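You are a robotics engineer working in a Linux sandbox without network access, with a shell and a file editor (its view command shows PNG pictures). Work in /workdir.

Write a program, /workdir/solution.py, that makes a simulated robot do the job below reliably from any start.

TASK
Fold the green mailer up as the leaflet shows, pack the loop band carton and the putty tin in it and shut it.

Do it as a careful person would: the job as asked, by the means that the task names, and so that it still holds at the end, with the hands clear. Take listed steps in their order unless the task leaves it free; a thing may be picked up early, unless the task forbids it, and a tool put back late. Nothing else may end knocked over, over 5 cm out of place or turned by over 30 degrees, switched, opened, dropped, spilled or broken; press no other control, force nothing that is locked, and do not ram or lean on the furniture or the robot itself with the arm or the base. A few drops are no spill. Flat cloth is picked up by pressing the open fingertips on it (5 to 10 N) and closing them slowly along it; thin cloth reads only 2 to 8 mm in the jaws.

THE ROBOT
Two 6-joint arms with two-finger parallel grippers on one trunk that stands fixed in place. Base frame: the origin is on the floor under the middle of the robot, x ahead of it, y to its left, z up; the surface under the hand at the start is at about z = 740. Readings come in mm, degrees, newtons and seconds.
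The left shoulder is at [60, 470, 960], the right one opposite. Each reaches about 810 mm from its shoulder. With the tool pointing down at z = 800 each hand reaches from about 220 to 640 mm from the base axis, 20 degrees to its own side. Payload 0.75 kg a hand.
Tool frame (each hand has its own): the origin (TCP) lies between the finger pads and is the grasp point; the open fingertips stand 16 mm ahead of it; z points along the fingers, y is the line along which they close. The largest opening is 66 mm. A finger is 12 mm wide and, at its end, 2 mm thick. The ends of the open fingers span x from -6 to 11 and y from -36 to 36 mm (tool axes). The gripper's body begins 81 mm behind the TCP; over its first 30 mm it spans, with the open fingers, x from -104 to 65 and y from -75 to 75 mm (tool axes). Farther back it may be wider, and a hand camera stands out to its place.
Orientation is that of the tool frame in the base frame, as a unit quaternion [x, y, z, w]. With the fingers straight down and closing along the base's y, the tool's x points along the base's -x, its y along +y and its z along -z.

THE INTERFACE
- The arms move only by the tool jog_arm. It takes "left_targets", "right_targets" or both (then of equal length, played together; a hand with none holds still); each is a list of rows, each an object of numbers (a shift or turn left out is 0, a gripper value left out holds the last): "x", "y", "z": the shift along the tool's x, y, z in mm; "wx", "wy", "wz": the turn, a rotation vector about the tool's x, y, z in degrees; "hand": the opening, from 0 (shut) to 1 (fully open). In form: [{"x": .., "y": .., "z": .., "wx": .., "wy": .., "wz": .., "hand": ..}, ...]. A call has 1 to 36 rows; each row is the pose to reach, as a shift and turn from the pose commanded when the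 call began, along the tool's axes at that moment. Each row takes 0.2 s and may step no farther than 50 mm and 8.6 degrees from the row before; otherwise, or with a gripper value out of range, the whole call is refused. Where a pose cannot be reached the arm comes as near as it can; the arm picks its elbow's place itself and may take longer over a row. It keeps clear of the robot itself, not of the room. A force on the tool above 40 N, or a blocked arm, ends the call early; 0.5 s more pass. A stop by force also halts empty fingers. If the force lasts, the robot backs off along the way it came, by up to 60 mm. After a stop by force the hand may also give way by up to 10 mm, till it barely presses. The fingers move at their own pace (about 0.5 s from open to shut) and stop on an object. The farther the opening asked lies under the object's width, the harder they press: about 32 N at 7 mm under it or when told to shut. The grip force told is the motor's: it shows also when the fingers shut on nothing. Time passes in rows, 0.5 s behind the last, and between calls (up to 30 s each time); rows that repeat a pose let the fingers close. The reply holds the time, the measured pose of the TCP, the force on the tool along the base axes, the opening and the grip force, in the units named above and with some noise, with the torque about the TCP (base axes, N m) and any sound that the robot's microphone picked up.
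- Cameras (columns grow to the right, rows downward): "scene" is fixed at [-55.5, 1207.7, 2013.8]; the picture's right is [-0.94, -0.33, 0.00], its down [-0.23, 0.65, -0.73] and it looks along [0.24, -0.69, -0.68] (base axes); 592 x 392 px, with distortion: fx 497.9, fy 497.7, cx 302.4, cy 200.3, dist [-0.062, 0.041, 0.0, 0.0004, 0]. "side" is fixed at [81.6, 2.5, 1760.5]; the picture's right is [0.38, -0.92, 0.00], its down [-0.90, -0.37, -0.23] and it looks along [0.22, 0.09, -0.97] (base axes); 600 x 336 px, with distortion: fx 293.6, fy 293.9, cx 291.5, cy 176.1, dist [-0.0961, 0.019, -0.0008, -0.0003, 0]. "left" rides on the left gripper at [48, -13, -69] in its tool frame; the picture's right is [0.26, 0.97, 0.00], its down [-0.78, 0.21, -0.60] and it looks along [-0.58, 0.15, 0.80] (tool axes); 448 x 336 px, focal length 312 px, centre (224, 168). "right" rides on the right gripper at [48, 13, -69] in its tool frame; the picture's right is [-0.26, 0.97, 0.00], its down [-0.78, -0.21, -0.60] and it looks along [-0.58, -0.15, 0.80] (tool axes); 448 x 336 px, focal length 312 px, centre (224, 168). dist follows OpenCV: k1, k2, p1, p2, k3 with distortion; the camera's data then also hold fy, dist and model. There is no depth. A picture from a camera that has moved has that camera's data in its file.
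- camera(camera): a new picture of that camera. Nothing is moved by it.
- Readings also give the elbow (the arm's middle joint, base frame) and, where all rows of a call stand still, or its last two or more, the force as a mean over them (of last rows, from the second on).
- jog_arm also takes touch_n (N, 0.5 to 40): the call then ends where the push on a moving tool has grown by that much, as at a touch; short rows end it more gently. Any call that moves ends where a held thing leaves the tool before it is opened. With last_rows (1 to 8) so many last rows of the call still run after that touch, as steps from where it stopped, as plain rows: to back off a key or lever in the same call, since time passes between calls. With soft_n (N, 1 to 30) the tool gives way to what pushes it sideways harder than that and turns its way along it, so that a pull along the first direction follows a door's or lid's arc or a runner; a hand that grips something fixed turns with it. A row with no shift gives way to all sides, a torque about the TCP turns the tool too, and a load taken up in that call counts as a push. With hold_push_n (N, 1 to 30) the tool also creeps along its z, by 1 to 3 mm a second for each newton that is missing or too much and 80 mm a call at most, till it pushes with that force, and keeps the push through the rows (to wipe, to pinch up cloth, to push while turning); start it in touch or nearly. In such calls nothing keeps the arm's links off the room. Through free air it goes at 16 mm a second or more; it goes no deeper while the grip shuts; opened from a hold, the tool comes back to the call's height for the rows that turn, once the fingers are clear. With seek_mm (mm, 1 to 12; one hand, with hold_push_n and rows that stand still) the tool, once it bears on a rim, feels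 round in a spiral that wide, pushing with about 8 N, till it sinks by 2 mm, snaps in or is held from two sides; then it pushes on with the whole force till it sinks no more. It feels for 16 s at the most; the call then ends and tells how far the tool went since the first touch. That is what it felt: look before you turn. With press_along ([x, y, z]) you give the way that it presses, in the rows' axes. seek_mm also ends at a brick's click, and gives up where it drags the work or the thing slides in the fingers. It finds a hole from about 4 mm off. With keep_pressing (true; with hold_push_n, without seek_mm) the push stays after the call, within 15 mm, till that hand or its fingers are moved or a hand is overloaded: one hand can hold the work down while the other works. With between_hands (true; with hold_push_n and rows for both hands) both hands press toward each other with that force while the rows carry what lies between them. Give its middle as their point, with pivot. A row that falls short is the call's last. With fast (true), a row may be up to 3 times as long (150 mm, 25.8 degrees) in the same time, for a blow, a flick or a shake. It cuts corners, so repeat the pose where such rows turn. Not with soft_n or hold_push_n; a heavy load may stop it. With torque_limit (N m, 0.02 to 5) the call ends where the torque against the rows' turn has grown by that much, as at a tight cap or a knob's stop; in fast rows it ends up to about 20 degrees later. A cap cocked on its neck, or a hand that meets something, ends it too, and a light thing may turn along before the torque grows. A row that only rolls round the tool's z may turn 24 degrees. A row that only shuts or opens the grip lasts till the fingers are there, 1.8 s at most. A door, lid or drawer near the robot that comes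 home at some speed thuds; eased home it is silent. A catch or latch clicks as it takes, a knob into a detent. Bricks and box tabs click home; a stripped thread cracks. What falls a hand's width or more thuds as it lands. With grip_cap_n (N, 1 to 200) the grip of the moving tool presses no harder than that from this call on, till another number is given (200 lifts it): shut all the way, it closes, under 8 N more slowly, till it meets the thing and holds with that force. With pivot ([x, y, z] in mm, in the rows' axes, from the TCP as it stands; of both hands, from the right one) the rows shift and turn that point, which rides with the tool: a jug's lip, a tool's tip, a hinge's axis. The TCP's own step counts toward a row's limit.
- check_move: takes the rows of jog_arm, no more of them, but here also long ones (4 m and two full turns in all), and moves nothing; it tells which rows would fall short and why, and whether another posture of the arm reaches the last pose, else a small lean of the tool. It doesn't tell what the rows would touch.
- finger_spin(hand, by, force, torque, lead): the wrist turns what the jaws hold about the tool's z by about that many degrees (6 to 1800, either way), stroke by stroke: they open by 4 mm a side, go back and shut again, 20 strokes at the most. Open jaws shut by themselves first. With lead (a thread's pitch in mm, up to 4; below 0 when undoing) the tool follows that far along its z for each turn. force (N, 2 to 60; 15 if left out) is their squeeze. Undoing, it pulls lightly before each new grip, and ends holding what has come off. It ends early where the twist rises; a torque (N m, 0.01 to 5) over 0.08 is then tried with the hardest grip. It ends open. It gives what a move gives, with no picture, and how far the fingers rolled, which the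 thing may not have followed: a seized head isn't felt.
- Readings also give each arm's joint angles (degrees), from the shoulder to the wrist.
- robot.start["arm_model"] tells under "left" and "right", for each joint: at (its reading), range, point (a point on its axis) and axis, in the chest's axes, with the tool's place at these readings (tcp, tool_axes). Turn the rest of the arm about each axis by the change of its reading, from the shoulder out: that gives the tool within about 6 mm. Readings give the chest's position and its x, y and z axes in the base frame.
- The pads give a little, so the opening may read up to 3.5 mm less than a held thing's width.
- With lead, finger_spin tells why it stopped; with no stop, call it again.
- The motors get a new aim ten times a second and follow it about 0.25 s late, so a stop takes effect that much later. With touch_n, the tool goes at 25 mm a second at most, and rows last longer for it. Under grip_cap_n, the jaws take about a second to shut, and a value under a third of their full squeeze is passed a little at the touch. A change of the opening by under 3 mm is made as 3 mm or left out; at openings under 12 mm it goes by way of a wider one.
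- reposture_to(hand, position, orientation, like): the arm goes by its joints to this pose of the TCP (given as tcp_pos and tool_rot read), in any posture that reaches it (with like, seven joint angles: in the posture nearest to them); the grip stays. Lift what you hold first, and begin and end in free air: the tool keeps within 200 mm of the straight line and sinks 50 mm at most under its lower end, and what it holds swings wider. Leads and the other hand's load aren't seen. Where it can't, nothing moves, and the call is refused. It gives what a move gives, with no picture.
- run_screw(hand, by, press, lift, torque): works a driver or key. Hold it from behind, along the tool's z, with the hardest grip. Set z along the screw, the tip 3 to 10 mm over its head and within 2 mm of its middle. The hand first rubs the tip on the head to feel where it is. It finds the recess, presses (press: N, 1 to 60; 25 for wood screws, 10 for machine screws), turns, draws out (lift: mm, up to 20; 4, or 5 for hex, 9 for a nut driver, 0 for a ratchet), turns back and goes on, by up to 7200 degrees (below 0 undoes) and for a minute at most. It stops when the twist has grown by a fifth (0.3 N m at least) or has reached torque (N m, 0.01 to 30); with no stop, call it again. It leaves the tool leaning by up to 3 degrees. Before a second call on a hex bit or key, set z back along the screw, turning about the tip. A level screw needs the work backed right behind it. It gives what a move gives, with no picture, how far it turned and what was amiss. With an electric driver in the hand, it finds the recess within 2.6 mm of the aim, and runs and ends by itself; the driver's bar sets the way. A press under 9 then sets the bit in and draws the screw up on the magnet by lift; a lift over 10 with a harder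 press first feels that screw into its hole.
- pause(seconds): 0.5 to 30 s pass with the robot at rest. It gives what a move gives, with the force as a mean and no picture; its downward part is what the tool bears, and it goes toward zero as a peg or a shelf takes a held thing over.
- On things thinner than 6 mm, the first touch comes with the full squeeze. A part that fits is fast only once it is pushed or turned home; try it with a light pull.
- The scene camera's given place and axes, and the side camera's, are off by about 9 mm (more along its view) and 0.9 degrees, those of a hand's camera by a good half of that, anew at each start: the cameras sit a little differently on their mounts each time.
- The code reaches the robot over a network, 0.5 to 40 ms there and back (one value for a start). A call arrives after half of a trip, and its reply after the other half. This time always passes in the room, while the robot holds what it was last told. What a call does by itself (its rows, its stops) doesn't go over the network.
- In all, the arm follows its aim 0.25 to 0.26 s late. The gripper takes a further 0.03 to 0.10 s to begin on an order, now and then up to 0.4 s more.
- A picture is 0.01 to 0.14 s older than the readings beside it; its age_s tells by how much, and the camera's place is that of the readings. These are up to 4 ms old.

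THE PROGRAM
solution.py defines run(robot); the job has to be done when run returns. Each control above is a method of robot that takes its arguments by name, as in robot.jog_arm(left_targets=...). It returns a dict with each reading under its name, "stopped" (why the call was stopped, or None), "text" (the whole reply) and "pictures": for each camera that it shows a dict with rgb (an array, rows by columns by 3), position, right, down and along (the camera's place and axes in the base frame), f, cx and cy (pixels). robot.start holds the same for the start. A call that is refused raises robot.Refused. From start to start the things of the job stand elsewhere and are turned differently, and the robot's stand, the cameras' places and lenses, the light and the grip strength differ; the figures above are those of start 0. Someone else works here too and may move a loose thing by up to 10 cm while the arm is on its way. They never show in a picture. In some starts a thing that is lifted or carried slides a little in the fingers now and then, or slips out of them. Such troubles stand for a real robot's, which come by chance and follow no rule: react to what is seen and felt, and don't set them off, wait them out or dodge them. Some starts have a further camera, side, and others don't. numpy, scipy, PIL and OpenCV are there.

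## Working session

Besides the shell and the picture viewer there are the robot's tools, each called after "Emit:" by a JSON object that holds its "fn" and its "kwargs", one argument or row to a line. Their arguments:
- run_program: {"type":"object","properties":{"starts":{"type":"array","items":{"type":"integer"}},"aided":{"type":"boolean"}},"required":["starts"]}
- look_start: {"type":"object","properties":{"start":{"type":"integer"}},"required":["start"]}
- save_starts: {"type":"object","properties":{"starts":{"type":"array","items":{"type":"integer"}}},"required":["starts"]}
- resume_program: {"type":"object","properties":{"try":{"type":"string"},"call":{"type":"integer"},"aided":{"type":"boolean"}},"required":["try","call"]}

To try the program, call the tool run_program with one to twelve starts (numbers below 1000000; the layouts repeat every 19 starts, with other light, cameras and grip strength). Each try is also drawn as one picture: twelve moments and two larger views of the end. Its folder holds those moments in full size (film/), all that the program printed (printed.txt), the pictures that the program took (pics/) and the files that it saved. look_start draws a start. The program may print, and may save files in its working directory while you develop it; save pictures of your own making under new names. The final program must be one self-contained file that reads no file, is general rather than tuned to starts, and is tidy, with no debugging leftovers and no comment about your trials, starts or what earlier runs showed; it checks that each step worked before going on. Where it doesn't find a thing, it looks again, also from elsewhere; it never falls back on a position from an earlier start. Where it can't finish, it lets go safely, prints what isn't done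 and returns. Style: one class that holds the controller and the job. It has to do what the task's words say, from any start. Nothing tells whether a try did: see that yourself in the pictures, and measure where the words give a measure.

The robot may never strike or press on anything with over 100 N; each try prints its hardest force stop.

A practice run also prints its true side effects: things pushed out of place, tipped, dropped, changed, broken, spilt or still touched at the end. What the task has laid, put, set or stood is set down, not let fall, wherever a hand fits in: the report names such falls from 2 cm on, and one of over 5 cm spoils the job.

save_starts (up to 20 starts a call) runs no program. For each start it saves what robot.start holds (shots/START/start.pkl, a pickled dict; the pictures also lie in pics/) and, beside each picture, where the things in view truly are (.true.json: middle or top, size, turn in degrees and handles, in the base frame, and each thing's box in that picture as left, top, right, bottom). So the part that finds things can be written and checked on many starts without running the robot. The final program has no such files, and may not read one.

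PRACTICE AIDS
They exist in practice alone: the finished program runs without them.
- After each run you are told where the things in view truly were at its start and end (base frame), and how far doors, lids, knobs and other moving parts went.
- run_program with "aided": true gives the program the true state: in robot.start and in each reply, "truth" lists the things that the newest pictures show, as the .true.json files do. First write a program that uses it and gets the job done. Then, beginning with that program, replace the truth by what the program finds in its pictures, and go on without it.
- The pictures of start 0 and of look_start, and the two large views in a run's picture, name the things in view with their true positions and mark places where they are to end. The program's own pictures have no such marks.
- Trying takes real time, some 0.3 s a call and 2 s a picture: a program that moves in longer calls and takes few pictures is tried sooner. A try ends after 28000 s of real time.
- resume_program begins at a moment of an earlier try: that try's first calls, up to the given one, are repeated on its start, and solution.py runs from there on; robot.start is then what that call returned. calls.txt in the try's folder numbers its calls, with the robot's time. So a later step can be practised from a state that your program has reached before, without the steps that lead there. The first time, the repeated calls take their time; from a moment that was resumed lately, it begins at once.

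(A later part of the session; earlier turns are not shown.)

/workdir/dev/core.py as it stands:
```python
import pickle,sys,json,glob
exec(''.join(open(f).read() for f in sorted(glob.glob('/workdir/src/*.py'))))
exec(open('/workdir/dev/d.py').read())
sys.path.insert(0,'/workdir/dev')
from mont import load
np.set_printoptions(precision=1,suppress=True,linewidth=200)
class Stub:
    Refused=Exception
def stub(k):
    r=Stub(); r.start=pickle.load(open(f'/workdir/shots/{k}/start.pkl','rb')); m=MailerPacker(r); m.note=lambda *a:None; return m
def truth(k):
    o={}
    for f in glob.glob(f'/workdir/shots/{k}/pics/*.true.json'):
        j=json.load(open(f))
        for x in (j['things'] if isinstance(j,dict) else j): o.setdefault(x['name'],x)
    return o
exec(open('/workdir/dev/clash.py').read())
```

```bash
cd /workdir; cat src/e_shut.py src/g_job.py
```

```text
    def rim_pose(self, hand, u=-5.0):
        return self.finger(hand, (u, 94.5 * SIDE[hand], 67), 50, 10)

    def wing_grip(self, hand, wing, lid, gap=0.0, back=0.0):
        side = SIDE[hand]
        fingers = self.way(-cos(18), -side * sin(18), 0)
        flat = Pose(self.at(208, 117 * side, CARD / 2) - back * fingers, tool_axes(fingers, self.way(0, side, 0)), gap)
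        return self.carried(flat, hand + ' wing', {}, {'back': self.angles['back'], 'lid': lid, hand + ' wing': wing})

    def fold_wings(self):
        """Turns both wings in and lowers the lid till the linings hold them."""
        def grips(*states, **more):
            return {hand: [self.wing_grip(hand, self.angles[hand + ' wing'] if wing is None else wing, lid, **more)
                           for wing, lid in states] for hand in HANDS}

        lid = self.angles['lid']
        self.swing(**{hand: self.wing_grip(hand, self.angles[hand + ' wing'], lid, 40, 70) for hand in HANDS})
        self.move(**grips((None, lid), gap=40), speed=80)
        self.pinch(**grips((None, lid)))
        self.note('pinched', self.tsum())
        self.move(**grips(*[(wing, 0) for wing in np.linspace(10, 94, 7)]), speed=40, spin=20, rest=2)
        self.note('turned', self.tsum())
        self.move(**grips(*[(94, lid) for lid in np.linspace(10, 55, 6)]), speed=40, spin=20, rest=2)
        self.note('lowered', self.tsum())
        self.reading = self.robot.pause(seconds=10)
        self.move(**grips((90, 48)), speed=40)
        self.move(**grips((90, 48), gap=14), rest=3)
        self.note('opened', self.tsum())
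        self.withdraw(left=55, right=55)
        self.move(**{hand: self.aim[hand]._replace(p=self.aim[hand].p + self.way(0, 70 * SIDE[hand], 30)) for hand in HANDS})
        self.angles.update({'left wing': 88.0, 'right wing': 88.0, 'lid': 40.0})

    def flap_grip(self, flap, lid, gap=0.0, back=0.0):
        flat = Pose(self.at(280, 69 + back, CARD / 2), tool_axes(self.way(0, -1, 0), self.way(1, 0, 0)), gap)
        return self.carried(flat, 'flap', {}, {'back': self.angles['back'], 'lid': lid, 'flap': flap})

    def fold_flap(self):
        """Breaks the flap's crease, with the other hand on the rim."""
        lid, flap = self.angles['lid'], self.angles['flap']
        self.hold('right', self.rim_pose('right'), 12, left=self.flap_grip(flap, lid, 40, 70))
        self.move(left=self.flap_grip(flap, lid, 40), speed=80)
        self.pinch(left=self.flap_grip(flap, lid))
        self.note('pinched', self.tsum())
        self.move(left=[self.flap_grip(bend, 45) for bend in np.linspace(10, 99, 8)], speed=40, spin=25, rest=2)
        self.note('turned', self.tsum())
        self.reading = self.robot.pause(seconds=10)
        self.move(left=[self.flap_grip(bend, 45) for bend in (90, 75, 60)], speed=40, spin=25)
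        self.move(left=self.flap_grip(60, 45, 20), rest=3)
        self.withdraw(left=70)
        self.angles.update({'lid': 45.0, 'flap': 60.0})

    def fork(self, flap, lid, force=0.0, off=0.0, wider=0.0):
        """The pose with one fingertip on the lid and one on the flap, astride the crease between them."""
        angles = {**self.angles, 'lid': lid, 'flap': flap}
        upper, lower = self.on('lid', (214, -30, 0), angles), self.on('flap', (276, -30, 0), angles)
        square = 180 - lid - flap / 2
        slope, gap = np.clip(square, 55, 82), np.linalg.norm(lower - upper) + wider
        across, inward = self.way(-sin(slope), 0, -cos(slope)), self.way(cos(slope), 0, -sin(slope))
        fingers = cos(22) * inward + self.way(0, -sin(22), 0)
        middle = lower - across * gap / 2 if square > slope else upper + across * gap / 2
        return Pose(middle - off * fingers, tool_axes(fingers, self.way(0, 1, 0)), gap,
                    self.way(force * sin(lid), 0, -force * cos(lid)))

    def tuck_flap(self):
        lid, flap = self.angles['lid'], self.angles['flap']
        held = self.aim['right']._replace(push=-22 * Z)
        self.swing(left=self.fork(flap, lid, off=60))
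        self.move(left=self.fork(flap, lid, off=6), right=held, speed=80)
        for state in ((flap, lid, 0), (80, 40, 2), (100, 45, 4), (120, 50, 4.5), (120, 58, 3.5), (114, 66.5, 2.5)):
            pose = self.fork(*state)
            self.move(left=pose, right=held._replace(push=held.push - pose.push * [1, 1, 0]), speed=25, spin=15)
            self.note('pushed', state, self.pose('left').p - pose.p, self.tsum())
        self.move(left=self.fork(114, 66.5, 0, wider=22), right=held, speed=25, rest=2)
        self.note('opened', self.tsum())
        pose = self.aim['left']
        self.move(left=[pose._replace(p=pose.p + self.on('lid', (214, 0, 0), {**self.angles, 'lid': lid})
                                      - self.on('lid', (214, 0, 0), {**self.angles, 'lid': 66.5}), push=-4 * Z)
                        for lid in (70, 80, 91)], speed=25, rest=2)
        self.note('shut', self.tsum())
        self.reading = self.robot.pause(seconds=15)
        self.let_up(['left'], 40)
        self.angles.update({'lid': 88.0, 'flap': 92.0})

    def press_lid(self):
        """Presses the lid down when its flap is inside the front wall already."""
        def presser(lid, force=0.0):
            tip = self.local(self.on('lid', (220, 0, 0), {**self.angles, 'lid': lid}))
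            return self.finger('left', tip, 70, push=-force * Z)

        now = self.angles['lid']
        self.swing(left=raised(presser(now), 50))
        self.move(left=presser(now - 4), speed=80)
        self.move(left=[presser(lid, 6) for lid in np.linspace(now, 91, 4)], speed=25, rest=2)
        self.reading = self.robot.pause(seconds=25)
        self.let_up(['left'], 40)

    # ---------------------------------------------------------------- the job

    def repeat(self, what, step, done, doubts=()):
        """Does a step and looks at what came of it, up to four times."""
        for _ in range(4):
            try:
                step()
            except Failed as trouble:
                self.note('TROUBLE', what, trouble, self.tsum())
                self.retreat()
            self.inspect(*doubts)
            if done():
                return
            self.note('AGAIN', what)
        raise Failed(what)

    def bring(self, goal):
        """Slides the mailer to where both hands can work on it."""
        def near():
            return (np.abs(self.box - goal) < (14, 18, 7)).all()

        if not near():
            self.repeat('the mailer is not within reach',
                        lambda: self.shift_mailer(goal + (0, 0, np.clip(goal[2] - self.box[2], -4, 4))), near)

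    def make_back(self):
        def step():
            if self.angles['back'] < 5:
                self.bring(FLAT_STATION)
            self.raise_back()

        self.inspect()
        self.repeat('the back wall does not stand', step, lambda: self.angles['back'] > 70,
                    [between('back', 0, 120), between('left wing', -40, 60), *(between(hand + ' back ear', -60, 10) for hand in HANDS)])

    def make_front(self):
        def step():
            self.bring(STATION + (10, 0, 0))
            self.raise_front()

        self.repeat('the front wall does not stand', step, lambda: self.angles['front'] > 70,
                    [between('front', 0, 120), *(between(hand + ' front ear', -60, 10) for hand in HANDS)])

    def ears_in(self, hand):
        return self.angles[hand + ' wall'] > 30 or min(self.angles[f'{hand} {end} ear'] for end in ('front', 'back')) >= 75

    def rolled(self, hand):
        return self.angles[hand + ' wall'] > 82 and self.angles[hand + ' rim'] + self.angles[hand + ' lining'] > 165

    @staticmethod
    def ear_doubts(hand):
        return [between(f'{hand} {end} ear', -50, 110) for end in ('front', 'back')]

    def make_ears(self, hand):
        for angle in (145, 152, 158):
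            if self.ears_in(hand):
                return
            for end in ('front', 'back'):
                if self.angles[f'{hand} {end} ear'] < 75:
                    self.fold_ear(hand, end, angle)
            self.inspect(*self.ear_doubts(hand), hands=[hand])

    def make_side(self, hand):
        if not self.ears_in(hand):
            raise Failed(f'the {hand} ears do not stay in')
        if self.angles['back'] < 85.5:
            self.right_back(hand)
        self.fold_side(hand)
        if self.clicks:
            self.seat_rim(hand)

    def holding(self, hand, *steps):
        """Has the other hand do these steps while this one holds the mailer by its front wall."""
        self.clamp(hand)
        self.inspect(hands=[OTHER[hand]])
        for step in steps:
            step(OTHER[hand])
        self.unclamp(hand)

    def make_left_ears(self):
        self.repeat('the left ears do not stay in', lambda: self.holding('right', self.make_ears),
                    lambda: self.ears_in('left'), self.ear_doubts('left'))

    def roll_side(self, hand):
        creases = [hand + part for part in (' wall', ' rim', ' lining')]
        self.repeat(f'the {hand} side is not rolled in', lambda: self.holding(OTHER[hand], self.make_ears, self.make_side),
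                    lambda: self.rolled(hand), [[dict(zip(creases, state)) for state in SIDE_STATES]])

    def pack_both(self):
        for item in (CARTON, TIN):
            self.repeat(f'the {item.name} is not packed', lambda: self.pack(item), lambda: self.lies_inside(item))
            self.packed.append(item.name)

    def flap_inside(self):
        return self.angles['lid'] > 60 and self.local(self.on('flap', (301, 0, 0), self.angles))[0] > -74

    def shut(self):
        def step():
            if self.flap_inside():
                return self.press_lid()
            self.fold_flap()
            self.inspect(between('lid', 10, 70), between('flap', 0, 100), hands=['left'])
            self.tuck_flap()
            self.let_up(['right'], 50)

        self.repeat('the wings are not turned in', self.fold_wings,
                    lambda: self.angles['lid'] > 15 and min(self.angles[hand + ' wing'] for hand in HANDS) > 70,
                    [between('lid', 0, 70), *(between(hand + ' wing', -10, 100) for hand in HANDS)])
        self.repeat('the lid is not shut', step, lambda: self.angles['lid'] > 83 and self.flap_inside(), [LID_STATES])

    def stages(self):
        return [('cal', self.survey), ('aside', lambda: [self.set_aside(item) for item in (CARTON, TIN)]),
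                ('back', self.make_back), ('front', self.make_front), ('ears', self.make_left_ears),
                ('right', lambda: self.roll_side('right')), ('left', lambda: self.roll_side('left')),
                ('packed', self.pack_both), ('shut', self.shut), ('end', self.park)]
```

```bash
cd /workdir; cat src/c_see.py; cat dev/d.py dev/h.py dev/mk2.sh
```

```text
    # ---------------------------------------------------------------- following the mailer as it is folded

    def camera_on(self, picture, box):
        """A picture's camera in the frame of a mailer that lies at box."""
        place, axes = picture['camera']
        back = about_z(-np.radians(box[2]))
        return back @ (place - [*box[:2], TABLE]), back @ axes

    def match_edges(self, picture, box, shape, reach, among=True):
        """The card's edges that should show in a picture, and where green ends near each (nan if nowhere)."""
        place, axes = camera = self.camera_on(picture, box)
        points = borders(shape)
        pixels = project(picture, *camera, points)
        which = np.flatnonzero(among & (sample(picture['usable'], pixels) > 0.99) & ((points - place) @ axes[:, 2] > 30))
        if not len(which):
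            return which, np.zeros((0, 2)), np.zeros((0, 2)), np.zeros(0)
        points, pixels = points[which], pixels[which]
        normals = (project(picture, *camera, borders(shape, which, 0.5)) - pixels)[:, ::-1] * [-1, 1]
        normals /= np.linalg.norm(normals, axis=1)[:, None] + 1e-9
        beside = pixels[:, None] + np.array([-2.4, -1.0, 1.0, 2.4])[:, None] * normals[:, None]
        depth, green = (a.reshape(-1, 4) for a in cast(shape, place, rays_of(picture, axes, beside)))
        shows = ((green[:, 0] == green[:, 1]) & (green[:, 1] != green[:, 2]) & (green[:, 2] == green[:, 3])
                 & (np.abs(depth[:, 1:3].min(1) - np.linalg.norm(points - place, axis=1)) < 8))
        which, pixels, normals = which[shows], pixels[shows], (normals * np.where(green[:, :1], 1, -1))[shows]
        shifts = np.arange(-reach - 2, reach + 2.1, 0.5)
        line = pixels[:, None] + shifts[:, None] * normals[:, None]
        g, free = sample(picture['green'], line), sample(picture['usable'], line) > 0.99
        falls = ((g[:, 4:-5] >= 0.45) & (g[:, 5:-4] < 0.45) & (g[:, :-9] > 0.55) & (g[:, 7:-2] < 0.35)
                 & free[:, :-9] & free[:, 9:])
        shift = shifts[4:-5][np.where(falls, np.abs(shifts[4:-5]), np.inf).argmin(1)] + 0.25
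        profile = sample(picture['chroma'], pixels[:, None] + (shift[:, None] + np.arange(-2.5, 2.6, 0.5))[..., None] * normals[:, None])
        slope = np.maximum(-np.diff(profile), 0) ** 2 + 1e-6
        shift += slope @ np.arange(-2.25, 2.3, 0.5) / slope.sum(1)
        return which, pixels, normals, np.where(falls.any(1), shift, np.nan)

    def fit_mailer(self, pictures, box, angles, doubts, ranges=(16, 10, 6, 4, 3)):
        """Fits the mailer's place and the creases named in doubts (degrees) to the edges in the pictures.

        Gives place, angles and the share of the edges that were found.
        """
        names = list(doubts)
        start = np.array([*box, *(angles[name] for name in names)], float)
        spread, x = np.array([8, 8, 2.5, *doubts.values()], float), start.copy()
        for reach in ranges:
            states = [x] + [x + 0.1 * step for step in np.eye(len(x))]
            shapes = [shaped({**angles, **dict(zip(names, state[3:]))}) for state in states]
            slopes, misses = [], []
            for picture in pictures:
                which, pixels, normals, shift = self.match_edges(picture, x[:3], shapes[0], reach)
                moved = [project(picture, *self.camera_on(picture, state[:3]), borders(shape, which))
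                         for state, shape in zip(states[1:], shapes[1:])]
                slopes.append(10 * ((np.array(moved) - pixels) * normals).sum(-1).T)
                misses.append(shift)
            slopes, misses = np.vstack(slopes), np.concatenate(misses)
            expected, found = len(misses), ~np.isnan(misses)
            slopes, misses, step = slopes[found], misses[found], np.zeros(len(x))
            for scale in np.geomspace(reach / 2, max(0.6, reach / 8), 8):
                weights = 0.25 / (1 + ((misses - slopes @ step) / scale) ** 2) / max(1.0, scale)
                normal = slopes.T @ (weights[:, None] * slopes) + np.diag(spread ** -2)
                step = np.linalg.solve(normal, slopes.T @ (weights * misses) + (start - x) / spread ** 2)
            x = x + step
        share = (np.abs(misses - slopes @ step) < 1.5).sum() / max(expected, 60)
        return x[:3], {**angles, **dict(zip(names, x[3:]))}, share

    def cover(self, pictures, box, shape):
        """How much more green than other things the mailer's silhouette covers, in cells of three by three pixels."""
        corners = np.einsum('nij,nj->ni', shape[0][CORNER_PANELS], CORNERS) + shape[1][CORNER_PANELS]
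        corners, total = corners @ turn(box[2] * Z).T + [*box[:2], TABLE], 0.0
        for picture in pictures:
            cells = np.int32(np.clip(project(picture, *picture['camera'], corners) - 1, -3000, 3000) * 8 / 3)
            mask = np.zeros(picture['votes'].shape, np.uint8)
            for outline in np.split(cells, np.flatnonzero(np.diff(CORNER_PANELS)) + 1):
                cv2.fillPoly(mask, [outline], 1, shift=3)
            total += (mask * picture['votes']).sum()
        return total

    def scan(self, pictures, box, angles, guesses):
        """The angles with that guess, about some of the creases, at which the panels on them fit the pictures best."""
        family = list(guesses[0])
        for child, panel in PANELS.items():
            family += [child] * (panel.parent in family)
        among = np.isin(BORDERS[:, 0], [list(PANELS).index(member) for member in family])

        def score(guess):
            shape = shaped({**angles, **guess})
            shifts = np.concatenate([self.match_edges(picture, box, shape, 4, among)[3] for picture in pictures])
            return (np.nan_to_num(1 - 0.2 * np.abs(shifts), nan=-0.4).sum() + 0.3 * self.cover(pictures, box, shape)
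                    - 0.02 * sum(abs(angle - angles[name]) for name, angle in guess.items()))

        return {**angles, **max(guesses, key=score)}

    def search_mailer(self, pictures, box, angles):
        """The place, within reach of a shove from box, at which the mailer's silhouette fits best."""
        shape = shaped(angles)
        for span, count in ((120, 9), (30, 5), (12, 5), (5, 3)):
            steps = np.stack(np.meshgrid(*[np.linspace(-span, span, count)] * 3), -1).reshape(-1, 3) * [1, 1, 0.4]
            box = max(box + steps, key=lambda place: self.cover(pictures, place, shape))
        return box

    def watch_pose(self, hand, tilt=5.0, distance=350.0):
        return self.view_pose(hand, self.at(0, 50 * SIDE[hand], 20), distance, tilt, 0, 0)

    def fit_pictures(self, pictures, box, doubts):
        """Place, angles and the share of edges found; doubts holds lists of guesses, of which one each is right."""
        named = {name for guesses in doubts for name in guesses[0]}
        loose = {name: 4.0 for name, angle in self.angles.items()
                 if abs(angle) > 3 or name in named or self.angles.get(PANELS[name].parent, 0) > 30}
        box, angles, share = self.fit_mailer(pictures, box, self.angles, loose)
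        if doubts:
            for guesses in list(doubts) * min(2, len(doubts)):
                angles = self.scan(pictures, box, angles, guesses)
            box, angles, share = self.fit_mailer(pictures, box, angles, loose, (8, 5, 4, 3))
        return box, angles, share

    def locate(self, doubts, hands):
        """Looks at the mailer from where the hands are and renews its place and angles; tells if they fit."""
        pictures = [self.look(hand) for hand in hands]
        fit = self.fit_pictures(pictures, self.box, doubts)
        if fit[2] < 0.55:
            found = self.search_mailer(pictures, self.box, self.angles)
            fit = max(fit, self.fit_pictures(pictures, found, doubts), key=lambda fit: fit[2])
        if fit[2] > 0.35:
            self.box, self.angles = fit[:2]
        self.located({name for guesses in doubts for name in guesses[0]}, fit[2])
        return fit[2] > 0.35

    def inspect(self, *doubts, hands=HANDS):
        """Looks at the mailer from above; if the pictures do not fit, again from elsewhere and with every crease in doubt."""
        for tilt, distance in ((5, 350), (-15, 400), (15, 420)):
            self.swing(**{hand: self.watch_pose(hand, tilt, distance) for hand in hands})
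            if self.locate(doubts, hands):
                return
            doubts = [between(name, -40, 120) for name in self.angles]
        raise Failed('the mailer was lost from sight')

import pickle, time, traceback
class Spy:
    def __init__(s,robot,dev): s._r=robot; s._d=dev; s.start=robot.start; s.Refused=robot.Refused
    def __getattr__(s,name):
        def call(**kw):
            r=getattr(s._r,name)(**kw); s._d.seen(name,kw,r); return r
        return call
def fmt(v,d=0):
    if isinstance(v,(np.ndarray,list,tuple)): return ','.join(fmt(t,d) for t in v)
    if isinstance(v,(float,np.floating)): return f'{v:.{d}f}'
    return str(v)
class Dev(MailerPacker):
    def __init__(s,robot):
        s.f=open('log.txt','w'); s.rec=[]; s.n=0; s.tag=''; s.loud=False; s.ta={}; s.truth=robot.start.get('truth'); s.snaps={}; s.tbox=None
        if 'arm_model' in robot.start and len(robot.start.get('pictures',{}))>2: MailerPacker.__init__(s,Spy(robot,s))
        else: s.robot=Spy(robot,s); s.reading=robot.start
    def note(s,*a): print(s.n,*[fmt(x,2) for x in a],file=s.f,flush=True)
    def tsum(s):
        t=s.truth or []; o=[]
        for x in t:
            n=x['name']
            if n=='green mailer': s.tbox=np.array([*x['centre'][:2],x['yaw']+90.]); o.append('@%d,%d,%d y%d t%d'%(*x['centre'],x['yaw']+90,x['tilt']))
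            elif 'now' in x:
                k=''.join(w[0] for w in n.split()[2:]).upper(); s.ta[k]=x['now']
                if abs(x['now'])>0.5: o.append(k+':%g'%x['now'])
        return ' '.join(sorted(o))
    def seen(s,name,kw,r):
        s.n+=1
        if 'truth' in r: s.truth=r['truth']
        d=dict(kind='cam' if name=='camera' else name,n=s.n,tag=s.tag,cam=kw.get('camera'),reply=dict(r),state={k:v for k,v in s.reading.items() if k not in('pictures','text','truth')},box=None if s.box is None else s.box.copy(),errors={h:e.copy() for h,e in s.errors.items()})
        s.rec.append(d); t=s.tsum()
        if name=='camera' and s.loud: s.note('cam',kw['camera'],s.tag,t)
    def play(s,plan):
        stop=MailerPacker.play(s,plan); ok=not stop; r=s.reading
        extra=[l[:110] for l in r['text'].split('\n') if not l.startswith(('t:','left_','right_','chest','left joints allow','right joints allow','truth','stops so'))]
        s.rec[-1]['cmd']=dict(s.command); s.rec[-1]['aim']={h:tuple(a) for h,a in s.aim.items()}
        if s.loud or not ok or extra:
            o=[]
            for h,rows in plan.items():
                a=rows[-1][0]; p=s.pose(h); B=about_z(-np.radians(s.box[2])) if s.box is not None else np.eye(3)
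                o.append(f"{h[0]} {fmt(s.local(a.p)) if s.box is not None else ''} e {fmt(B@(p.p-a.p),1)} F {fmt(B@r[h+'_ft_force'])} g{p.gap:.0f}")
            s.note(s.tag,' | '.join(o),(r['stopped'] or '')[:60],*extra,s.tsum())
        return stop
    def shot(s,*cams,tag=None):
        if tag is not None: s.tag=tag
        for c in cams: s.robot.camera(camera=c)
    SKIP=('robot','f','rec','snaps','reading','truth','ta')
    def snap(s,name):
        st={k:v for k,v in s.__dict__.items() if k not in s.SKIP}; st['aim']={h:tuple(a) for h,a in s.aim.items()}
        pickle.dump(st,open(f'snap_{name}.pkl','wb')); s.note('SNAP',name)
    def restore(s,run,name):
        st=pickle.load(open(f'/workdir/runs/{run}/snap_{name}.pkl','rb')); s.__dict__.update(st); s.aim={h:Pose(*a) for h,a in st['aim'].items()}
def finger(d,uvw,f,inward,gap,push=(0,0,0),cam=-1):
    """pose with the outer finger's inner tip edge at uvw; inward = way toward the other finger"""
    z=unit(d.way(*f)); y=d.way(*inward); y=unit(y-z*(y@z)); R=tool_axes(z,cam*np.cross(y,z))
    return Pose(d.at(*uvw)+y*gap/2,R,gap,d.way(*push))
def run(robot):
    d=Dev(robot)
    try: main(d)
    except Exception: d.note(traceback.format_exc()[-700:])
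    finally: pickle.dump(d.rec,open('rec.pkl','wb'))
TN={'front':'FW','back':'BW','lid':'L','flap':'TF'}
for _h in HANDS:
    for _a,_b in (('front ear','FE'),('back ear','BE'),('wall','OW'),('rim','WT'),('lining','IW'),('wing','LW')): TN[_h+' '+_a]=_h[0].upper()+_b
def sync(d):
    d.shot('side'); d.note('sync',d.tbox-d.box,d.tsum()); d.box=d.tbox.copy(); d.angles={k:d.ta.get(v,0.) for k,v in TN.items()}
def wait(d,s): d.reading=d.robot.pause(seconds=s); d.note('waited',d.tsum())
def _located(s,ranges,share):
    s.tsum(); off=s.__dict__.get('off',0)
    s.note('LOC',fmt(s.box),'d',fmt(s.box-s.tbox-off,1) if s.tbox is not None else '','sh',share,' '.join(f"{TN[k]}={s.angles[k]:.0f}({s.ta.get(TN[k],0):.0f})" for k in s.angles if k in ranges or abs(s.angles[k]-s.ta.get(TN[k],0))>5))
Dev.located=_located
def start(d,run,name):
    d.clicks=0; d.restore(run,name); d.loud=False
    if not isinstance(d.__dict__.get('angles'),dict) or 'front' not in d.angles: d.angles=dict.fromkeys(TN,0.)
_mr=MailerPacker.motor_rows
def _motor_rows(s,hand,poses):
    worst=min((min(g for g in card_gap(s,p,s.angles) if g[1]!='finger') for p in poses[::2]+poses[-1:]))
    hh=min(hand_gap(p,s.aim[OTHER[hand]]) for p in poses[-1:])
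    if worst[0]<2 and s.loud: s.note('  CLASH',hand,*worst)
    return _mr(s,hand,poses)


_ts=Dev.tsum
def _tsum(s):
    t=_ts(s); return ' '.join(w for w in t.split() if ':' not in w or abs(float(w.split(':')[1]))>2)
Dev.tsum=_tsum
def _tsum2(s):
    t=_ts(s); return ' '.join(w for w in t.split() if ':' not in w or w.split(':')[0] not in s.__dict__.get('hide',()) and abs(float(w.split(':')[1]))>2)
Dev.tsum=_tsum2
def _titem(s,item):
    for x in s.truth or []:
        if x['name']==item.name: return 'T '+fmt(x['centre'])+' y%d t%d'%(x['yaw'],x.get('tilt',0))
    return ''
Dev.titem=_titem
#!/bin/sh
cd /workdir; cat src/*.py dev/d.py dev/clash.py "$@" > solution.py; python3 -m py_compile solution.py
```

```bash
cd /workdir; cat src/c_calib.py src/f_pack.py
```

```text
    # ---------------------------------------------------------------- finding the flat blank

    def look(self, hand):
        picture = self.robot.camera(camera=hand)['pictures'][hand]
        green = greenness(picture['rgb'])
        level = max(0.15, np.median(green[green > 0.1])) if (green > 0.1).any() else 0.3
        q, usable = self.joints(hand), np.float32(self.clear_view.get(hand, 1))
        votes = (np.where(green > 0.4 * level, 1, -1) * usable)[1::3, 1::3]
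        return dict(picture, hand=hand, q=q, camera=self.true_camera(hand, q), green=green / level,
                    chroma=chroma(picture['rgb']), usable=usable, votes=votes)

    def find_blank(self, views):
        """Place and heading of the flat blank from (picture, camera) pairs, and how well it fits."""
        cell = 4.0
        xs, ys = np.arange(-150, 800, cell), np.arange(-700, 700, cell)
        grid = np.stack([*np.meshgrid(xs, ys), np.full((len(ys), len(xs)), TABLE + CARD)], -1)
        votes = np.zeros(grid.shape[:2], np.float32)
        for picture, camera in views:
            green, light = greenness(picture['rgb']), picture['rgb'].mean(-1)
            card = green > 0.1
            level = np.median(light[card]) if card.sum() > 200 else 80.0
            vote = card.astype(np.float32) - (~card & (light > 1.15 * level))
            votes += sample(vote, project(picture, *camera, grid)) * ((grid - camera[0]) @ camera[1][:, 2] > 50)
        votes, best = np.clip(votes, -1, 1), (0.0, None)
        for heading in np.arange(-60, 61, 2.0):
            shape = np.zeros((171, 171), np.uint8)
            corners = OUTLINE @ about_z(np.radians(heading))[:2, :2].T / cell + 85
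            cv2.fillPoly(shape, [np.int32(np.round(corners * 8))], 1, shift=3)
            template = 2.0 * shape - cv2.dilate(shape, np.ones((11, 11), np.uint8))
            score = cv2.matchTemplate(votes, template.astype(np.float32), cv2.TM_CCORR) / np.abs(template).sum()
            row, column = np.unravel_index(score.argmax(), score.shape)
            if score.max() > best[0]:
                best = score.max(), np.array([xs[column + 85], ys[row + 85], heading])
        return best[1], best[0]

    def trace_outline(self, picture, ranges):
        """Fits a hand camera's pose to the flat blank's outline; gives the edge points found."""
        points, ways = (np.column_stack([a, np.zeros(len(a))]) for a in edge_points(OUTLINE, 3.0))
        points, outward = points + CARD * Z, np.cross(Z, ways)
        usable = self.clear_view[picture['hand']].astype(np.float32)
        place, axes = self.true_camera(picture['hand'], picture['q'])
        place, axes = self.local(place), about_z(-np.radians(self.box[2])) @ axes
        pivot, x = place - 100 * axes[:, 2], np.zeros(6)

        def camera(x):
            R = turn(x[3:] / 3.5)
            return pivot + R @ (place - pivot) + x[:3], R @ axes

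        for reach in ranges:
            pixels, normals = edge_normals(picture, camera(x), points, ways, outward)
            shifts = np.arange(-reach - 2, reach + 2.1, 0.5)
            line = pixels[:, None] + shifts[:, None] * normals[:, None]
            g, free = sample(picture['green'], line), sample(usable, line) > 0.99
            falls = ((g[:, 4:-5] >= 0.5) & (g[:, 5:-4] < 0.5) & (g[:, :-9] > 0.6) & (g[:, 9:] < 0.35)
                     & free[:, :-9] & free[:, 9:])
            shift = shifts[4:-5][np.where(falls, np.abs(shifts[4:-5]), np.inf).argmin(1)] + 0.25
            ahead = (points - camera(x)[0]) @ camera(x)[1][:, 2] > 30
            found = falls.any(1) & ahead
            if reach <= 5:
                fine, height = half_level(picture['chroma'], pixels + shift[:, None] * normals, normals)
                shift, found = shift + fine, found & (height > 8)
            if found.sum() < 30:
                return None
            seen, edges, normals = points[found], (pixels + shift[:, None] * normals)[found], normals[found]
            fit = least_squares(
                lambda x: np.append(((project(picture, *camera(x), seen) - edges) * normals).sum(1), x * reach / 150),
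                x, loss='cauchy', f_scale=max(0.5, reach / 4))
            x = fit.x
        good = np.flatnonzero(np.abs(fit.fun[:-6]) < 1)
        in_view = (sample(usable, pixels) > 0.99) & ahead
        if len(good) < max(40, 0.6 * in_view.sum()):
            return None
        good = good[np.linspace(0, len(good) - 1, 40).astype(int)]
        return dict(picture, points=seen[good], edges=edges[good], normals=normals[good])

    def trace_fingers(self, hand, pictures):
        """Finds the open fingers' outlines, and with them where the camera sits on the hand."""
        backdrop = cv2.GaussianBlur(np.max([p['chroma'] for p in pictures], 0), (0, 0), 0.6)
        dark = np.max([p['rgb'].mean(-1) for p in pictures], 0)
        fingers = (backdrop < 0.35 * np.percentile(backdrop, 70)) & (dark < 0.75 * np.percentile(dark, 90))
        self.clear_view[hand] = ~ndimage.binary_dilation(ndimage.binary_opening(fingers, iterations=2), iterations=4)
        t = np.linspace(0.2, 0.8, 6)[:, None]
        lines = np.vstack([FINGER_LINES, FINGER_LINES * [1, -1, 1]])
        points = np.vstack([a + t * (b - a) for a, b in lines])
        ways = np.repeat([unit(b - a) for a, b in lines], len(t), 0)
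        inward = np.repeat([X, -Z, -X] * 2, len(t), 0)
        place, axes = self.mount[hand]
        picture = pictures[0]
        pixels, normals = edge_normals(picture, (place, axes), points, ways, inward)
        shifts = np.stack(np.meshgrid(*[np.arange(-15, 15.1, 1.0)] * 3), -1).reshape(-1, 1, 3)
        tries = project(picture, place, axes, points - shifts)
        soft = cv2.GaussianBlur(backdrop, (0, 0), 2.0)
        x = shifts[(sample(soft, tries - 3 * normals) - sample(soft, tries + 3 * normals)).sum(1).argmax(), 0]
        for _ in range(4):
            pixels, normals = edge_normals(picture, (place + x, axes), points, ways, inward)
            shift, height = half_level(backdrop, pixels, normals)
            found = height > 8
            edges = pixels + np.clip(shift, -3, 3)[:, None] * normals
            fit = least_squares(lambda x: ((project(picture, place + x, axes, points) - edges) * normals).sum(1)[found],
                                x, loss='soft_l1')
            x = fit.x
        if found.mean() < 0.7 or np.median(np.abs(fit.fun)) > 2:
            return False
        self.errors[hand][12:15] = x
        self.sightings.append(dict(picture, q=None, points=points[found], edges=edges[found], normals=normals[found]))
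        return True

    def adjust(self):
        """Fits both arms' errors and the blank's place to all sightings."""
        spread = np.tile([3, 2, 2, 3, 3, 3, 3, 3, 3, 0.5, 0.5, 0.5, 6, 6, 6, 0.3, 0.3, 0.3], 2)

        def misses(x):
            errors, heading = dict(zip(HANDS, x[:36].reshape(2, 18))), about_z(np.radians(x[38]))
            parts = [0.6 * x[:36] / spread]
            for s in self.sightings:
                e, points = errors[s['hand']], s['points']
                if s['q'] is None:
                    place, axes = self.mount[s['hand']]
                    camera = place + e[12:15], turn(e[15:18]) @ axes
                else:
                    camera, points = self.true_camera(s['hand'], s['q'], e), points @ heading.T + [*x[36:38], TABLE]
                parts.append(((project(s, *camera, points) - s['edges']) * s['normals']).sum(1) * 0.5)
            return np.concatenate(parts)

        fit = least_squares(misses, np.concatenate([self.errors['left'], self.errors['right'], self.box]), method='lm')
        self.errors, self.box = dict(zip(HANDS, fit.x[:36].reshape(2, 18))), fit.x[36:]
        for hand in HANDS:
            self.aim[hand] = self.pose(hand)._replace(gap=self.aim[hand].gap)
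        return 2 * np.sqrt(np.mean(fit.fun[36:] ** 2))

    def view_pose(self, hand, spot, distance, tilt, heading, roll):
        """The hand's pose from which its camera sees the spot in the middle of the picture."""
        outward = np.arctan2(*(spot - shoulder(hand))[1::-1]) + np.radians(SIDE[hand] * heading)
        R = about_z(outward) @ turn(-tilt * Y) @ turn(SIDE[hand] * roll * Z) @ tool_axes(-Z, -X)
        place, axes = self.mount[hand]
        return Pose(spot - distance * R @ axes[:, 2] + R @ (TIP - place), R, OPENING)

    def park_pose(self, hand):
        return Pose(np.array([340.0, 400.0 * SIDE[hand], 980.0]), tool_axes(-Z, -X), OPENING)

    def park(self):
        self.swing(**{hand: self.park_pose(hand) for hand in HANDS})

    def survey(self):
        """Finds the blank and, by looking at it from many sides, the errors of arms and cameras."""
        for hand in HANDS:
            self.anchor(hand)
        for attempt in range(4):
            self.errors, self.sightings, self.clear_view = {hand: np.zeros(18) for hand in HANDS}, [], {}
            self.aim = {hand: self.pose(hand) for hand in HANDS}
            views = []
            for hand in HANDS if attempt else ():
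                self.travel(hand, self.view_pose(hand, np.array([360.0, 60 * SIDE[hand], TABLE]), 420, 0, 0, 0))
                picture = self.look(hand)
                views.append((picture, picture['camera']))
            self.park()
            for name in set(self.robot.start['pictures']) - set(HANDS):
                picture = self.robot.camera(camera=name)['pictures'][name]
                views.append((picture, camera_pose(picture)))
            self.box, score = self.find_blank(views)
            self.note('blank', self.box, score)
            if score > 0.4 and all(self.calibrate(hand) for hand in HANDS):
                return
        raise Failed('the flat mailer was not found')

    def calibrate(self, hand):
        """Looks at the blank from many sides with one hand; tells whether all pictures agree."""
        pictures = []
        for u, v, distance, *angles in SURVEY_VIEWS:
            for step in (0, 25, 50, 75):
                spot = self.at(u, SIDE[hand] * v, 0) + step * SIDE[hand] * Y
                pose = self.view_pose(hand, spot, distance, *angles)
                pose.p[:] += max(0, 25 - self.room(pose)) * (X + Z) + max(0, TABLE + 60 - pose.p[2]) * Z
                if self.joints_for(hand, pose) is not None:
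                    self.swing(**{hand: pose})
                    pictures.append(self.look(hand))
                    break
        self.swing(**{hand: self.park_pose(hand)})
        if len(pictures) < 5 or not self.trace_fingers(hand, pictures):
            return False
        traced, miss = [], np.inf
        for k in list(range(len(pictures))) * 2:
            sighting = k not in traced and self.trace_outline(pictures[k], (45, 30, 20, 12, 8, 5, 3, 3))
            if sighting:
                self.sightings.append(sighting)
                traced.append(k)
                miss = self.adjust()
        self.note('traced', len(traced), len(pictures), miss)
        return len(traced) >= max(5, len(pictures) - 2) and miss < 0.7


    # ---------------------------------------------------------------- the carton and the tin

    def spot_item(self, item, picture):
        """The best fit of a thing's place (x, y, z, heading) in a picture, and how good it is."""
        (eye, axes), best = picture['camera'], (None, 0.0)
        for patch in patches(tint(picture['rgb'], item) * picture['usable'] > 1):
            ray = rays_of(picture, axes, patch.mean(0))[0]
            spot = eye + ray * (TABLE + 15 - eye[2]) / min(ray[2], -0.01)
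            if 140 < spot[0] < 760 and abs(spot[1]) < 620:
                floor = TABLE + CARD * (np.abs(self.local(spot)[:2]) < (62, 98)).all()
                fit = (fit_carton if item is CARTON else fit_tin)(
                    picture, patch, lambda x: (turns(Z, x[:, 3]), x[:, :3]), [*spot[:2], floor, 0], [28, 28, 0, 90 * (item is CARTON)])
                best = max(best, fit, key=lambda fit: fit[1])
        return best

    def look_at(self, spot, distance):
        """A picture of a spot on the table, taken with the hand of that side; None if it is out of reach."""
        hand = 'left' if spot[1] > 0 else 'right'
        for tilt in (-20, 0, 20):
            pose = self.view_pose(hand, np.array([*spot[:2], TABLE]), distance, tilt, 0, 0)
            if self.joints_for(hand, pose) is not None and self.room(pose) > 20:
                self.travel(hand, pose)
                return self.look(hand)
        return None

    def travel(self, hand, goal):
        """Takes one hand to a pose, over the mailer, with the other hand out of the way."""
        if abs(self.aim[OTHER[hand]].p[1]) < 300:
            self.swing(**{OTHER[hand]: self.park_pose(OTHER[hand])})
        self.swing(**{hand: goal})

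    def find(self, item):
        """Looks for a thing where it was last seen, then farther and farther from there."""
        last = self.places.get(item.name, (330, 330 if item is CARTON else -330))[:2]
        spots = [(x, y * side) for x, y in SEARCH_SPOTS for side in (1, -1)]
        for spot in [last] + sorted(spots, key=lambda spot: np.hypot(*np.subtract(spot, last))):
            for distance, enough in ((380, 0.6), (280, 0.35)):
                picture = self.look_at(spot, distance)
                spot, quality = self.spot_item(item, picture) if picture else (None, 0.0)
                self.note('look', item.name, spot, quality, self.titem(item))
                if quality < 0.25:
                    break
                if quality > enough:
                    self.places[item.name] = spot
                    return spot
        raise Failed(f'the {item.name} was not found')

    @staticmethod
    def corners(item, place):
        return place[:3] + item.corners @ turn(place[3] * Z).T

    @staticmethod
    def item_grip(item, place, tilt, gap=OPENING):
        """The pose that grips a thing at this place; the hand leans away from its camera's side."""
        frame = turn(place[3] * Z)
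        return Pose(place[:3] + frame @ [-item.offset, 0, 4.5], frame @ turn(-tilt * Y) @ tool_axes(-Z, X), gap)

    def ease(self, hand, pose):
        """How much room a pose has: to the stand and the mailer, and to the ends of the joints' ranges."""
        joints = [self.joints_for(hand, raised(pose, lift)) for lift in (0, 80)]
        if any(q is None for q in joints):
            return -np.inf
        spare = np.degrees(np.minimum(joints - JOINT_MIN - [0, 0, 0.5, 0, 0, 0], JOINT_MAX - joints)).min()
        return min(self.room(pose), self.card_room(pose), spare, 15)

    def card_room(self, pose):
        """How far the hand's body is from the card."""
        body = np.array([self.local(p) for p in pose.p + (np.vstack([HAND_SKIN, FINGER_SKIN]) - TIP) @ pose.R.T])
        turns, shifts = shaped(self.angles)
        flat = np.einsum('pni,pij->pnj', body - shifts[:, None], turns)
        return np.linalg.norm(flat - np.clip(flat, BOUNDS[:, :1], BOUNDS[:, 1:]), axis=-1).min()

    def take(self, item, goals):
        """Grips a thing in a way that suits one of the goals; gives the hand, its tilt and that goal."""
        for _ in range(5):
            place = self.find(item)
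            hand = 'left' if place[1] > 0 else 'right'
            choices = [(place + [0, 0, 0, spin], tilt, goal) for tilt in (10, 0, 16) for goal in goals(hand)
                       for spin in range(0, 360, item.alike)]
            place, tilt, goal = max(choices, key=lambda c: min(self.ease(hand, self.item_grip(item, p, c[1])) for p in c[::2])
                                    - 0.01 * self.roll_between(hand, *(self.item_grip(item, p, c[1]) for p in c[::2])))
            grip = self.item_grip(item, place, tilt)
            peek = grip._replace(p=grip.p + 85 * Z + (item.offset + 35 - tilt) * turn(place[3] * Z)[:, 0])
            if self.joints_for(hand, peek) is None or self.card_room(peek) < 10:
                peek = raised(grip, 85)
            self.travel(hand, peek)
            seen, quality = self.spot_item(item, self.look(hand))
            self.note('peek', seen, quality, 'grip', place, tilt, goal, self.titem(item))
            if quality < 0.4 or np.linalg.norm(seen[:2] - place[:2]) > 12:
                self.move(**{hand: raised(peek, 60)})
                continue
            place = np.append(seen[:3], place[3] + (item is CARTON) * ((seen[3] - place[3] + 90) % 180 - 90))
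            grip = self.item_grip(item, place, tilt)
            self.move(**{hand: raised(grip, 50)})
            self.move(**{hand: grip}, speed=60, rest=1)
            if self.pose(hand).p[2] < grip.p[2] + 5:
                self.move(**{hand: grip._replace(gap=item.width - 6)}, rest=4)
                self.note('gripped', self.reading[hand + '_gripper_width'], self.reading[hand + '_finger_force'])
                if self.holds(hand, item):
                    return hand, tilt, goal
            self.let_go(hand, OPENING)
        raise Failed(f'the {item.name} could not be gripped')

    def roll_between(self, hand, a, b):
        qa, qb = self.joints_for(hand, a), self.joints_for(hand, b)
        return 0.0 if qa is None or qb is None else np.degrees(abs(qa[5] - qb[5]))

    def holds(self, hand, item):
        return abs(self.reading[hand + '_gripper_width'] - item.width + 1) < 4.5 and self.reading[hand + '_finger_force'] > 6

    def let_go(self, hand, gap, height=110):
        here = self.aim[hand]._replace(gap=gap)
        self.move(**{hand: here}, rest=3)
        self.move(**{hand: here._replace(p=np.append(here.p[:2], TABLE + height))}, speed=100)
        self.move(**{hand: self.aim[hand]._replace(gap=OPENING)}, rest=2)

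    def route(self, start, goal):
        """The poses by which a thing is carried: low over the table, round the lid and over the side wall."""
        def at(pose, height, aside=0.0):
            v = self.local(pose.p)[1]
            return pose._replace(p=np.append(pose.p[:2], TABLE + height) + self.way(0, np.sign(v) * max(aside - abs(v), 0), 0))

        if self.angles['back'] < 30:
            return [at(start, 32), at(goal, 32)]
        if abs(self.local(start.p)[1]) < 190:
            return [at(start, 88), at(goal, 88)]
        gate = goal._replace(p=self.at(self.local(goal.p)[0], np.sign(self.local(start.p)[1]), 0))
        return [at(start, 32), at(start, 36, 275), at(gate, 40, 275), at(gate, 88, 175), at(goal, 88)]

    def carry(self, item, goals):
        """Picks a thing up and sets it down at a goal; tells whether it stayed in the fingers."""
        hand, tilt, goal = self.take(item, goals)
        down = self.item_grip(item, goal, tilt, item.width - 6)
        self.load = hand, item, [self.aim[hand]]
        for pose in self.route(self.aim[hand], down):
            if self.holds(hand, item):
                self.swing(**{hand: pose})
                self.load[2].append(pose)
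        if self.holds(hand, item):
            shift = (self.slid(hand, item, tilt) if item is CARTON else 0.0) * turn(goal[3] * Z)[:, 0]
            self.move(**{hand: [pose._replace(p=pose.p - shift) for pose in (self.aim[hand], down)]}, speed=50, rest=1)
        kept, self.load = self.holds(hand, item), None
        self.note('carried', kept, self.pose(hand).p - down.p, self.titem(item))
        self.places[item.name] = self.pose(hand).p
        self.let_go(hand, item.width + 8)
        return kept

    def put_back(self):
        """Takes the carried thing back along its way and sets it down where it was."""
        (hand, item, poses), self.load = self.load, None
        if self.holds(hand, item):
            self.move(**{hand: poses[::-1]}, speed=80, rest=1)
        self.let_go(hand, item.width + 8)

    def slid(self, hand, item, tilt):
        """How far a held thing lies along its length from where it was gripped."""
        picture, pose = self.look(hand), self.pose(hand)
        frame = pose.R @ self.item_grip(item, np.zeros(4), tilt).R.T

        def poses(x):
            return frame @ turns(Y, x[:, 3]), pose.p + ([item.offset, 0, -4.5] + x[:, :3]) @ frame.T

        fits = [fit_carton(picture, patch, poses, [0, 0, 0, 0], [16, 0, 8, 12])
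                for patch in patches(tint(picture['rgb'], item) > 1)]
        shift, quality = max(fits, key=lambda fit: fit[1], default=(None, 0.0))
        self.note('slid', shift, quality)
        return shift[0] - np.clip(shift[0], -2, 2) if quality > 0.2 else 0.0

    def clutter(self, item, spot):
        """The share of a patch of table, large enough for a thing, that does not look bare."""
        picture = self.look_at(spot, 330)
        if picture is None:
            return 1.0
        extent = item.corners.max(0) + 12
        patch = np.array([(x, y, 0) for x in np.arange(-extent[0], extent[0], 3) for y in np.arange(-extent[1], extent[1], 3)])
        pixels = project(picture, *picture['camera'], patch + [*spot, TABLE])
        shades = np.log([sample(picture['rgb'][..., k].astype(float), pixels) + 10 for k in range(3)]).T
        return np.mean(np.abs(shades - np.median(shades, 0)).max(1) > 0.5)

    def set_aside(self, item):
        """Moves a thing that lies where the hands will sweep while they fold."""
        for _ in range(4):
            place = self.find(item)
            x, y, _ = np.abs(self.corners(item, place)).T
            if not (((y < 292) & (x < 555)) | ((y < 385) & (352 < x) & (x < 550))).any():
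                return
            clutter = {}
            for x, y in item.spots:
                spot = x, y * np.sign(place[1])
                clutter[spot] = self.clutter(item, spot)
                if clutter[spot] < 0.01:
                    break
            self.note('clutter', clutter)
            spot = min(clutter, key=clutter.get)
            self.carry(item, lambda hand: [np.array([*spot, TABLE, spin]) for spin in range(0, 360, item.alike)])

    def pack(self, item):
        """Sets a thing down on the mailer's floor, on the side that is still free."""
        def berths(hand):
            u, v = item.berth
            others = [self.local(self.places[name][:3])[1] for name in self.packed]
            return [np.append(self.at(u, v * (-np.sign(others[0]) if others else SIDE[hand]), CARD), self.box[2])]

        self.carry(item, berths)

    def lies_inside(self, item):
        """Whether a thing lies on the mailer's floor, clear of where the flap and the wings go."""
        corners = np.array([self.local(corner) for corner in self.corners(item, self.find(item))])
        self.note('packed', corners.min(0), corners.max(0))
        return corners[:, 0].min() > -55 and corners[:, 0].max() < 64 and np.abs(corners[:, 1]).max() < 82
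```

```bash
cd /workdir; cat dev/ed.py dev/lg.sh dev/t20.py dev/dry.py; bash dev/lg.sh 065:5 | tail -20
```

```text
def sub(f,a,b,n=1):
    f='/workdir/src/'+f; s=open(f).read(); assert s.count(a)>=1,(f,a); assert n==0 or s.count(a)==n,(f,a,s.count(a)); open(f,'w').write(s.replace(a,b))
def method(f,name,new):
    import re
    f='/workdir/src/'+f; s=open(f).read(); i=s.index(f'    def {name}(')
    m=re.search(r'\n    (def |@static|# -----)',s[i+5:]); j=i+5+m.start()+1 if m else len(s)
    open(f,'w').write(s[:i]+(new.strip('\n')+'\n'+('\n' if m else '') if new.strip() else '')+s[j:])
#!/bin/bash
# lg.sh RUNNO:START [from] [width] [grep -v pattern]
cd /workdir; R=runs/$(printf %03d ${1%%:*})_start${1##*:}; echo "== $R"; sed 's/  */ /g' $R/log.txt | tail -n +${2:-1} | grep -v -E "${4:-^$}" | cut -c1-${3:-200}
exec(open('/workdir/dev/dry.py').read())
for box in ((410,0,0),(424,-18,-7),(396,18,7)):
  d=Dry(box,{'back':86,'left back ear':-30,'right back ear':-30})
  def pusher(angle,v,s1,h1):
    tip=d.under('front',(-124.1,v),{'front':angle},68,11)
    return d.finger('left',np.append(tip[:2],max(tip[2],2.0)),np.interp(angle,(75,150),(70,s1)),np.interp(angle,(75,150),(90,h1)),36,(0,0,0),180)
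  for v,s1,h1 in((-50,56,90),(-50,56,75),(-55,55,65))[:3 if box[0]==410 else 2]:
      print(box,'v',v,s1,h1)
      for a in(105,135,155):
        an={**d.angles,'front':a}
        print('  ',a,report(d,an,('floor','front','table'),3,left=pusher(a,v,s1,h1),right=d.finger('right',(16,-86,CARD),47,0)))
d=Dry((400,0,0),{'back':83,'front':87,'left back ear':86,'right back ear':86})
for h in HANDS:
  for b,off,out in((83,30,70),(83,30,0),(91,0,0)):
    an={**d.angles,'back':b}; tip=d.local(d.on('flap',(262,(60+out)*SIDE[h],-5-off),an))
    print(h,b,off,report(d,an,(),25,**{h:d.finger(h,tip,25,-15),OTHER[h]:d.clamp_pose(OTHER[h],87,0)}))
exec(open('/workdir/dev/core.py').read())
import inspect as _i
class _R:
    def __init__(s,d): s.d=d
    def pause(s,**k): return s.d.reading
class Dry(MailerPacker):
    lim=6
    def __init__(s,box,angles={}):
        MailerPacker.__init__(s,stub(16).robot); s.robot=_R(s); s.box=np.array(box,float); s.angles.update(angles); s.lines={}; s.T=0
        s.aim={h:s.park_pose(h) for h in HANDS}
    def note(s,*a): pass
    def tsum(s): return ''
    def shot(s,*a,**k): pass
    def locate(s,*a,**k): pass
    def pose(s,h): return s.aim[h] if h in s.aim and hasattr(s,'lines') else MailerPacker.pose(s,h)
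    def joints(s,h): return s.joints_for(h,s.aim[h]) if hasattr(s,'lines') else MailerPacker.joints(s,h)
    def motor_rows(s,h,poses): return [(p,0,0) for p in poses]
    def play(s,plan):
        fr=[f for f in _i.stack()[2:] if f.function not in('move','swing','withdraw','press','hold','let_up','<module>')]
        where=' '.join(f'{f.function}:{f.lineno}' for f in fr[:2][::-1]) if fr else 'top'
        n=len(next(iter(plan.values()))); s.T+=n*0.2+0.5; bad={}
        for k in list(range(0,n,2))+[n-1]:
            for h,rows in plan.items(): s.aim[h]=rows[k][0]
            for h in plan:
                p=s.aim[h]; j=jmargin(h,p)
                if j<0: q=inverse(h,p.p-p.R@TIP,p.R); bad[h[0]+' joints']=min(bad.get(h[0]+' joints',(99,)),(j,fmt(np.degrees(q)) if q is not None else ''))
                for g,a,b in card_gap(s,p,s.angles,('table',)):
                    if g<s.lim and (a!='finger' or (s.fingers and b not in s.touch and g<2)): key=f'{h[0]} {a}/{b}'; bad[key]=min(bad.get(key,(99,)),(g,k/n))
            g,a,b=hand_gap(s.aim['left'],s.aim['right'])
            if g<20: bad['hh']=min(bad.get('hh',(99,)),(g,a+'/'+b))
        if bad: print(where,'; '.join(f'{k} {fmt(v[0])} ({fmt(v[1],1)})' for k,v in bad.items()))
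        return 0
    fingers=False; touch=()
== runs/053_start5sed: can't read runs/053_start5/log.txt: No such file or directory
```

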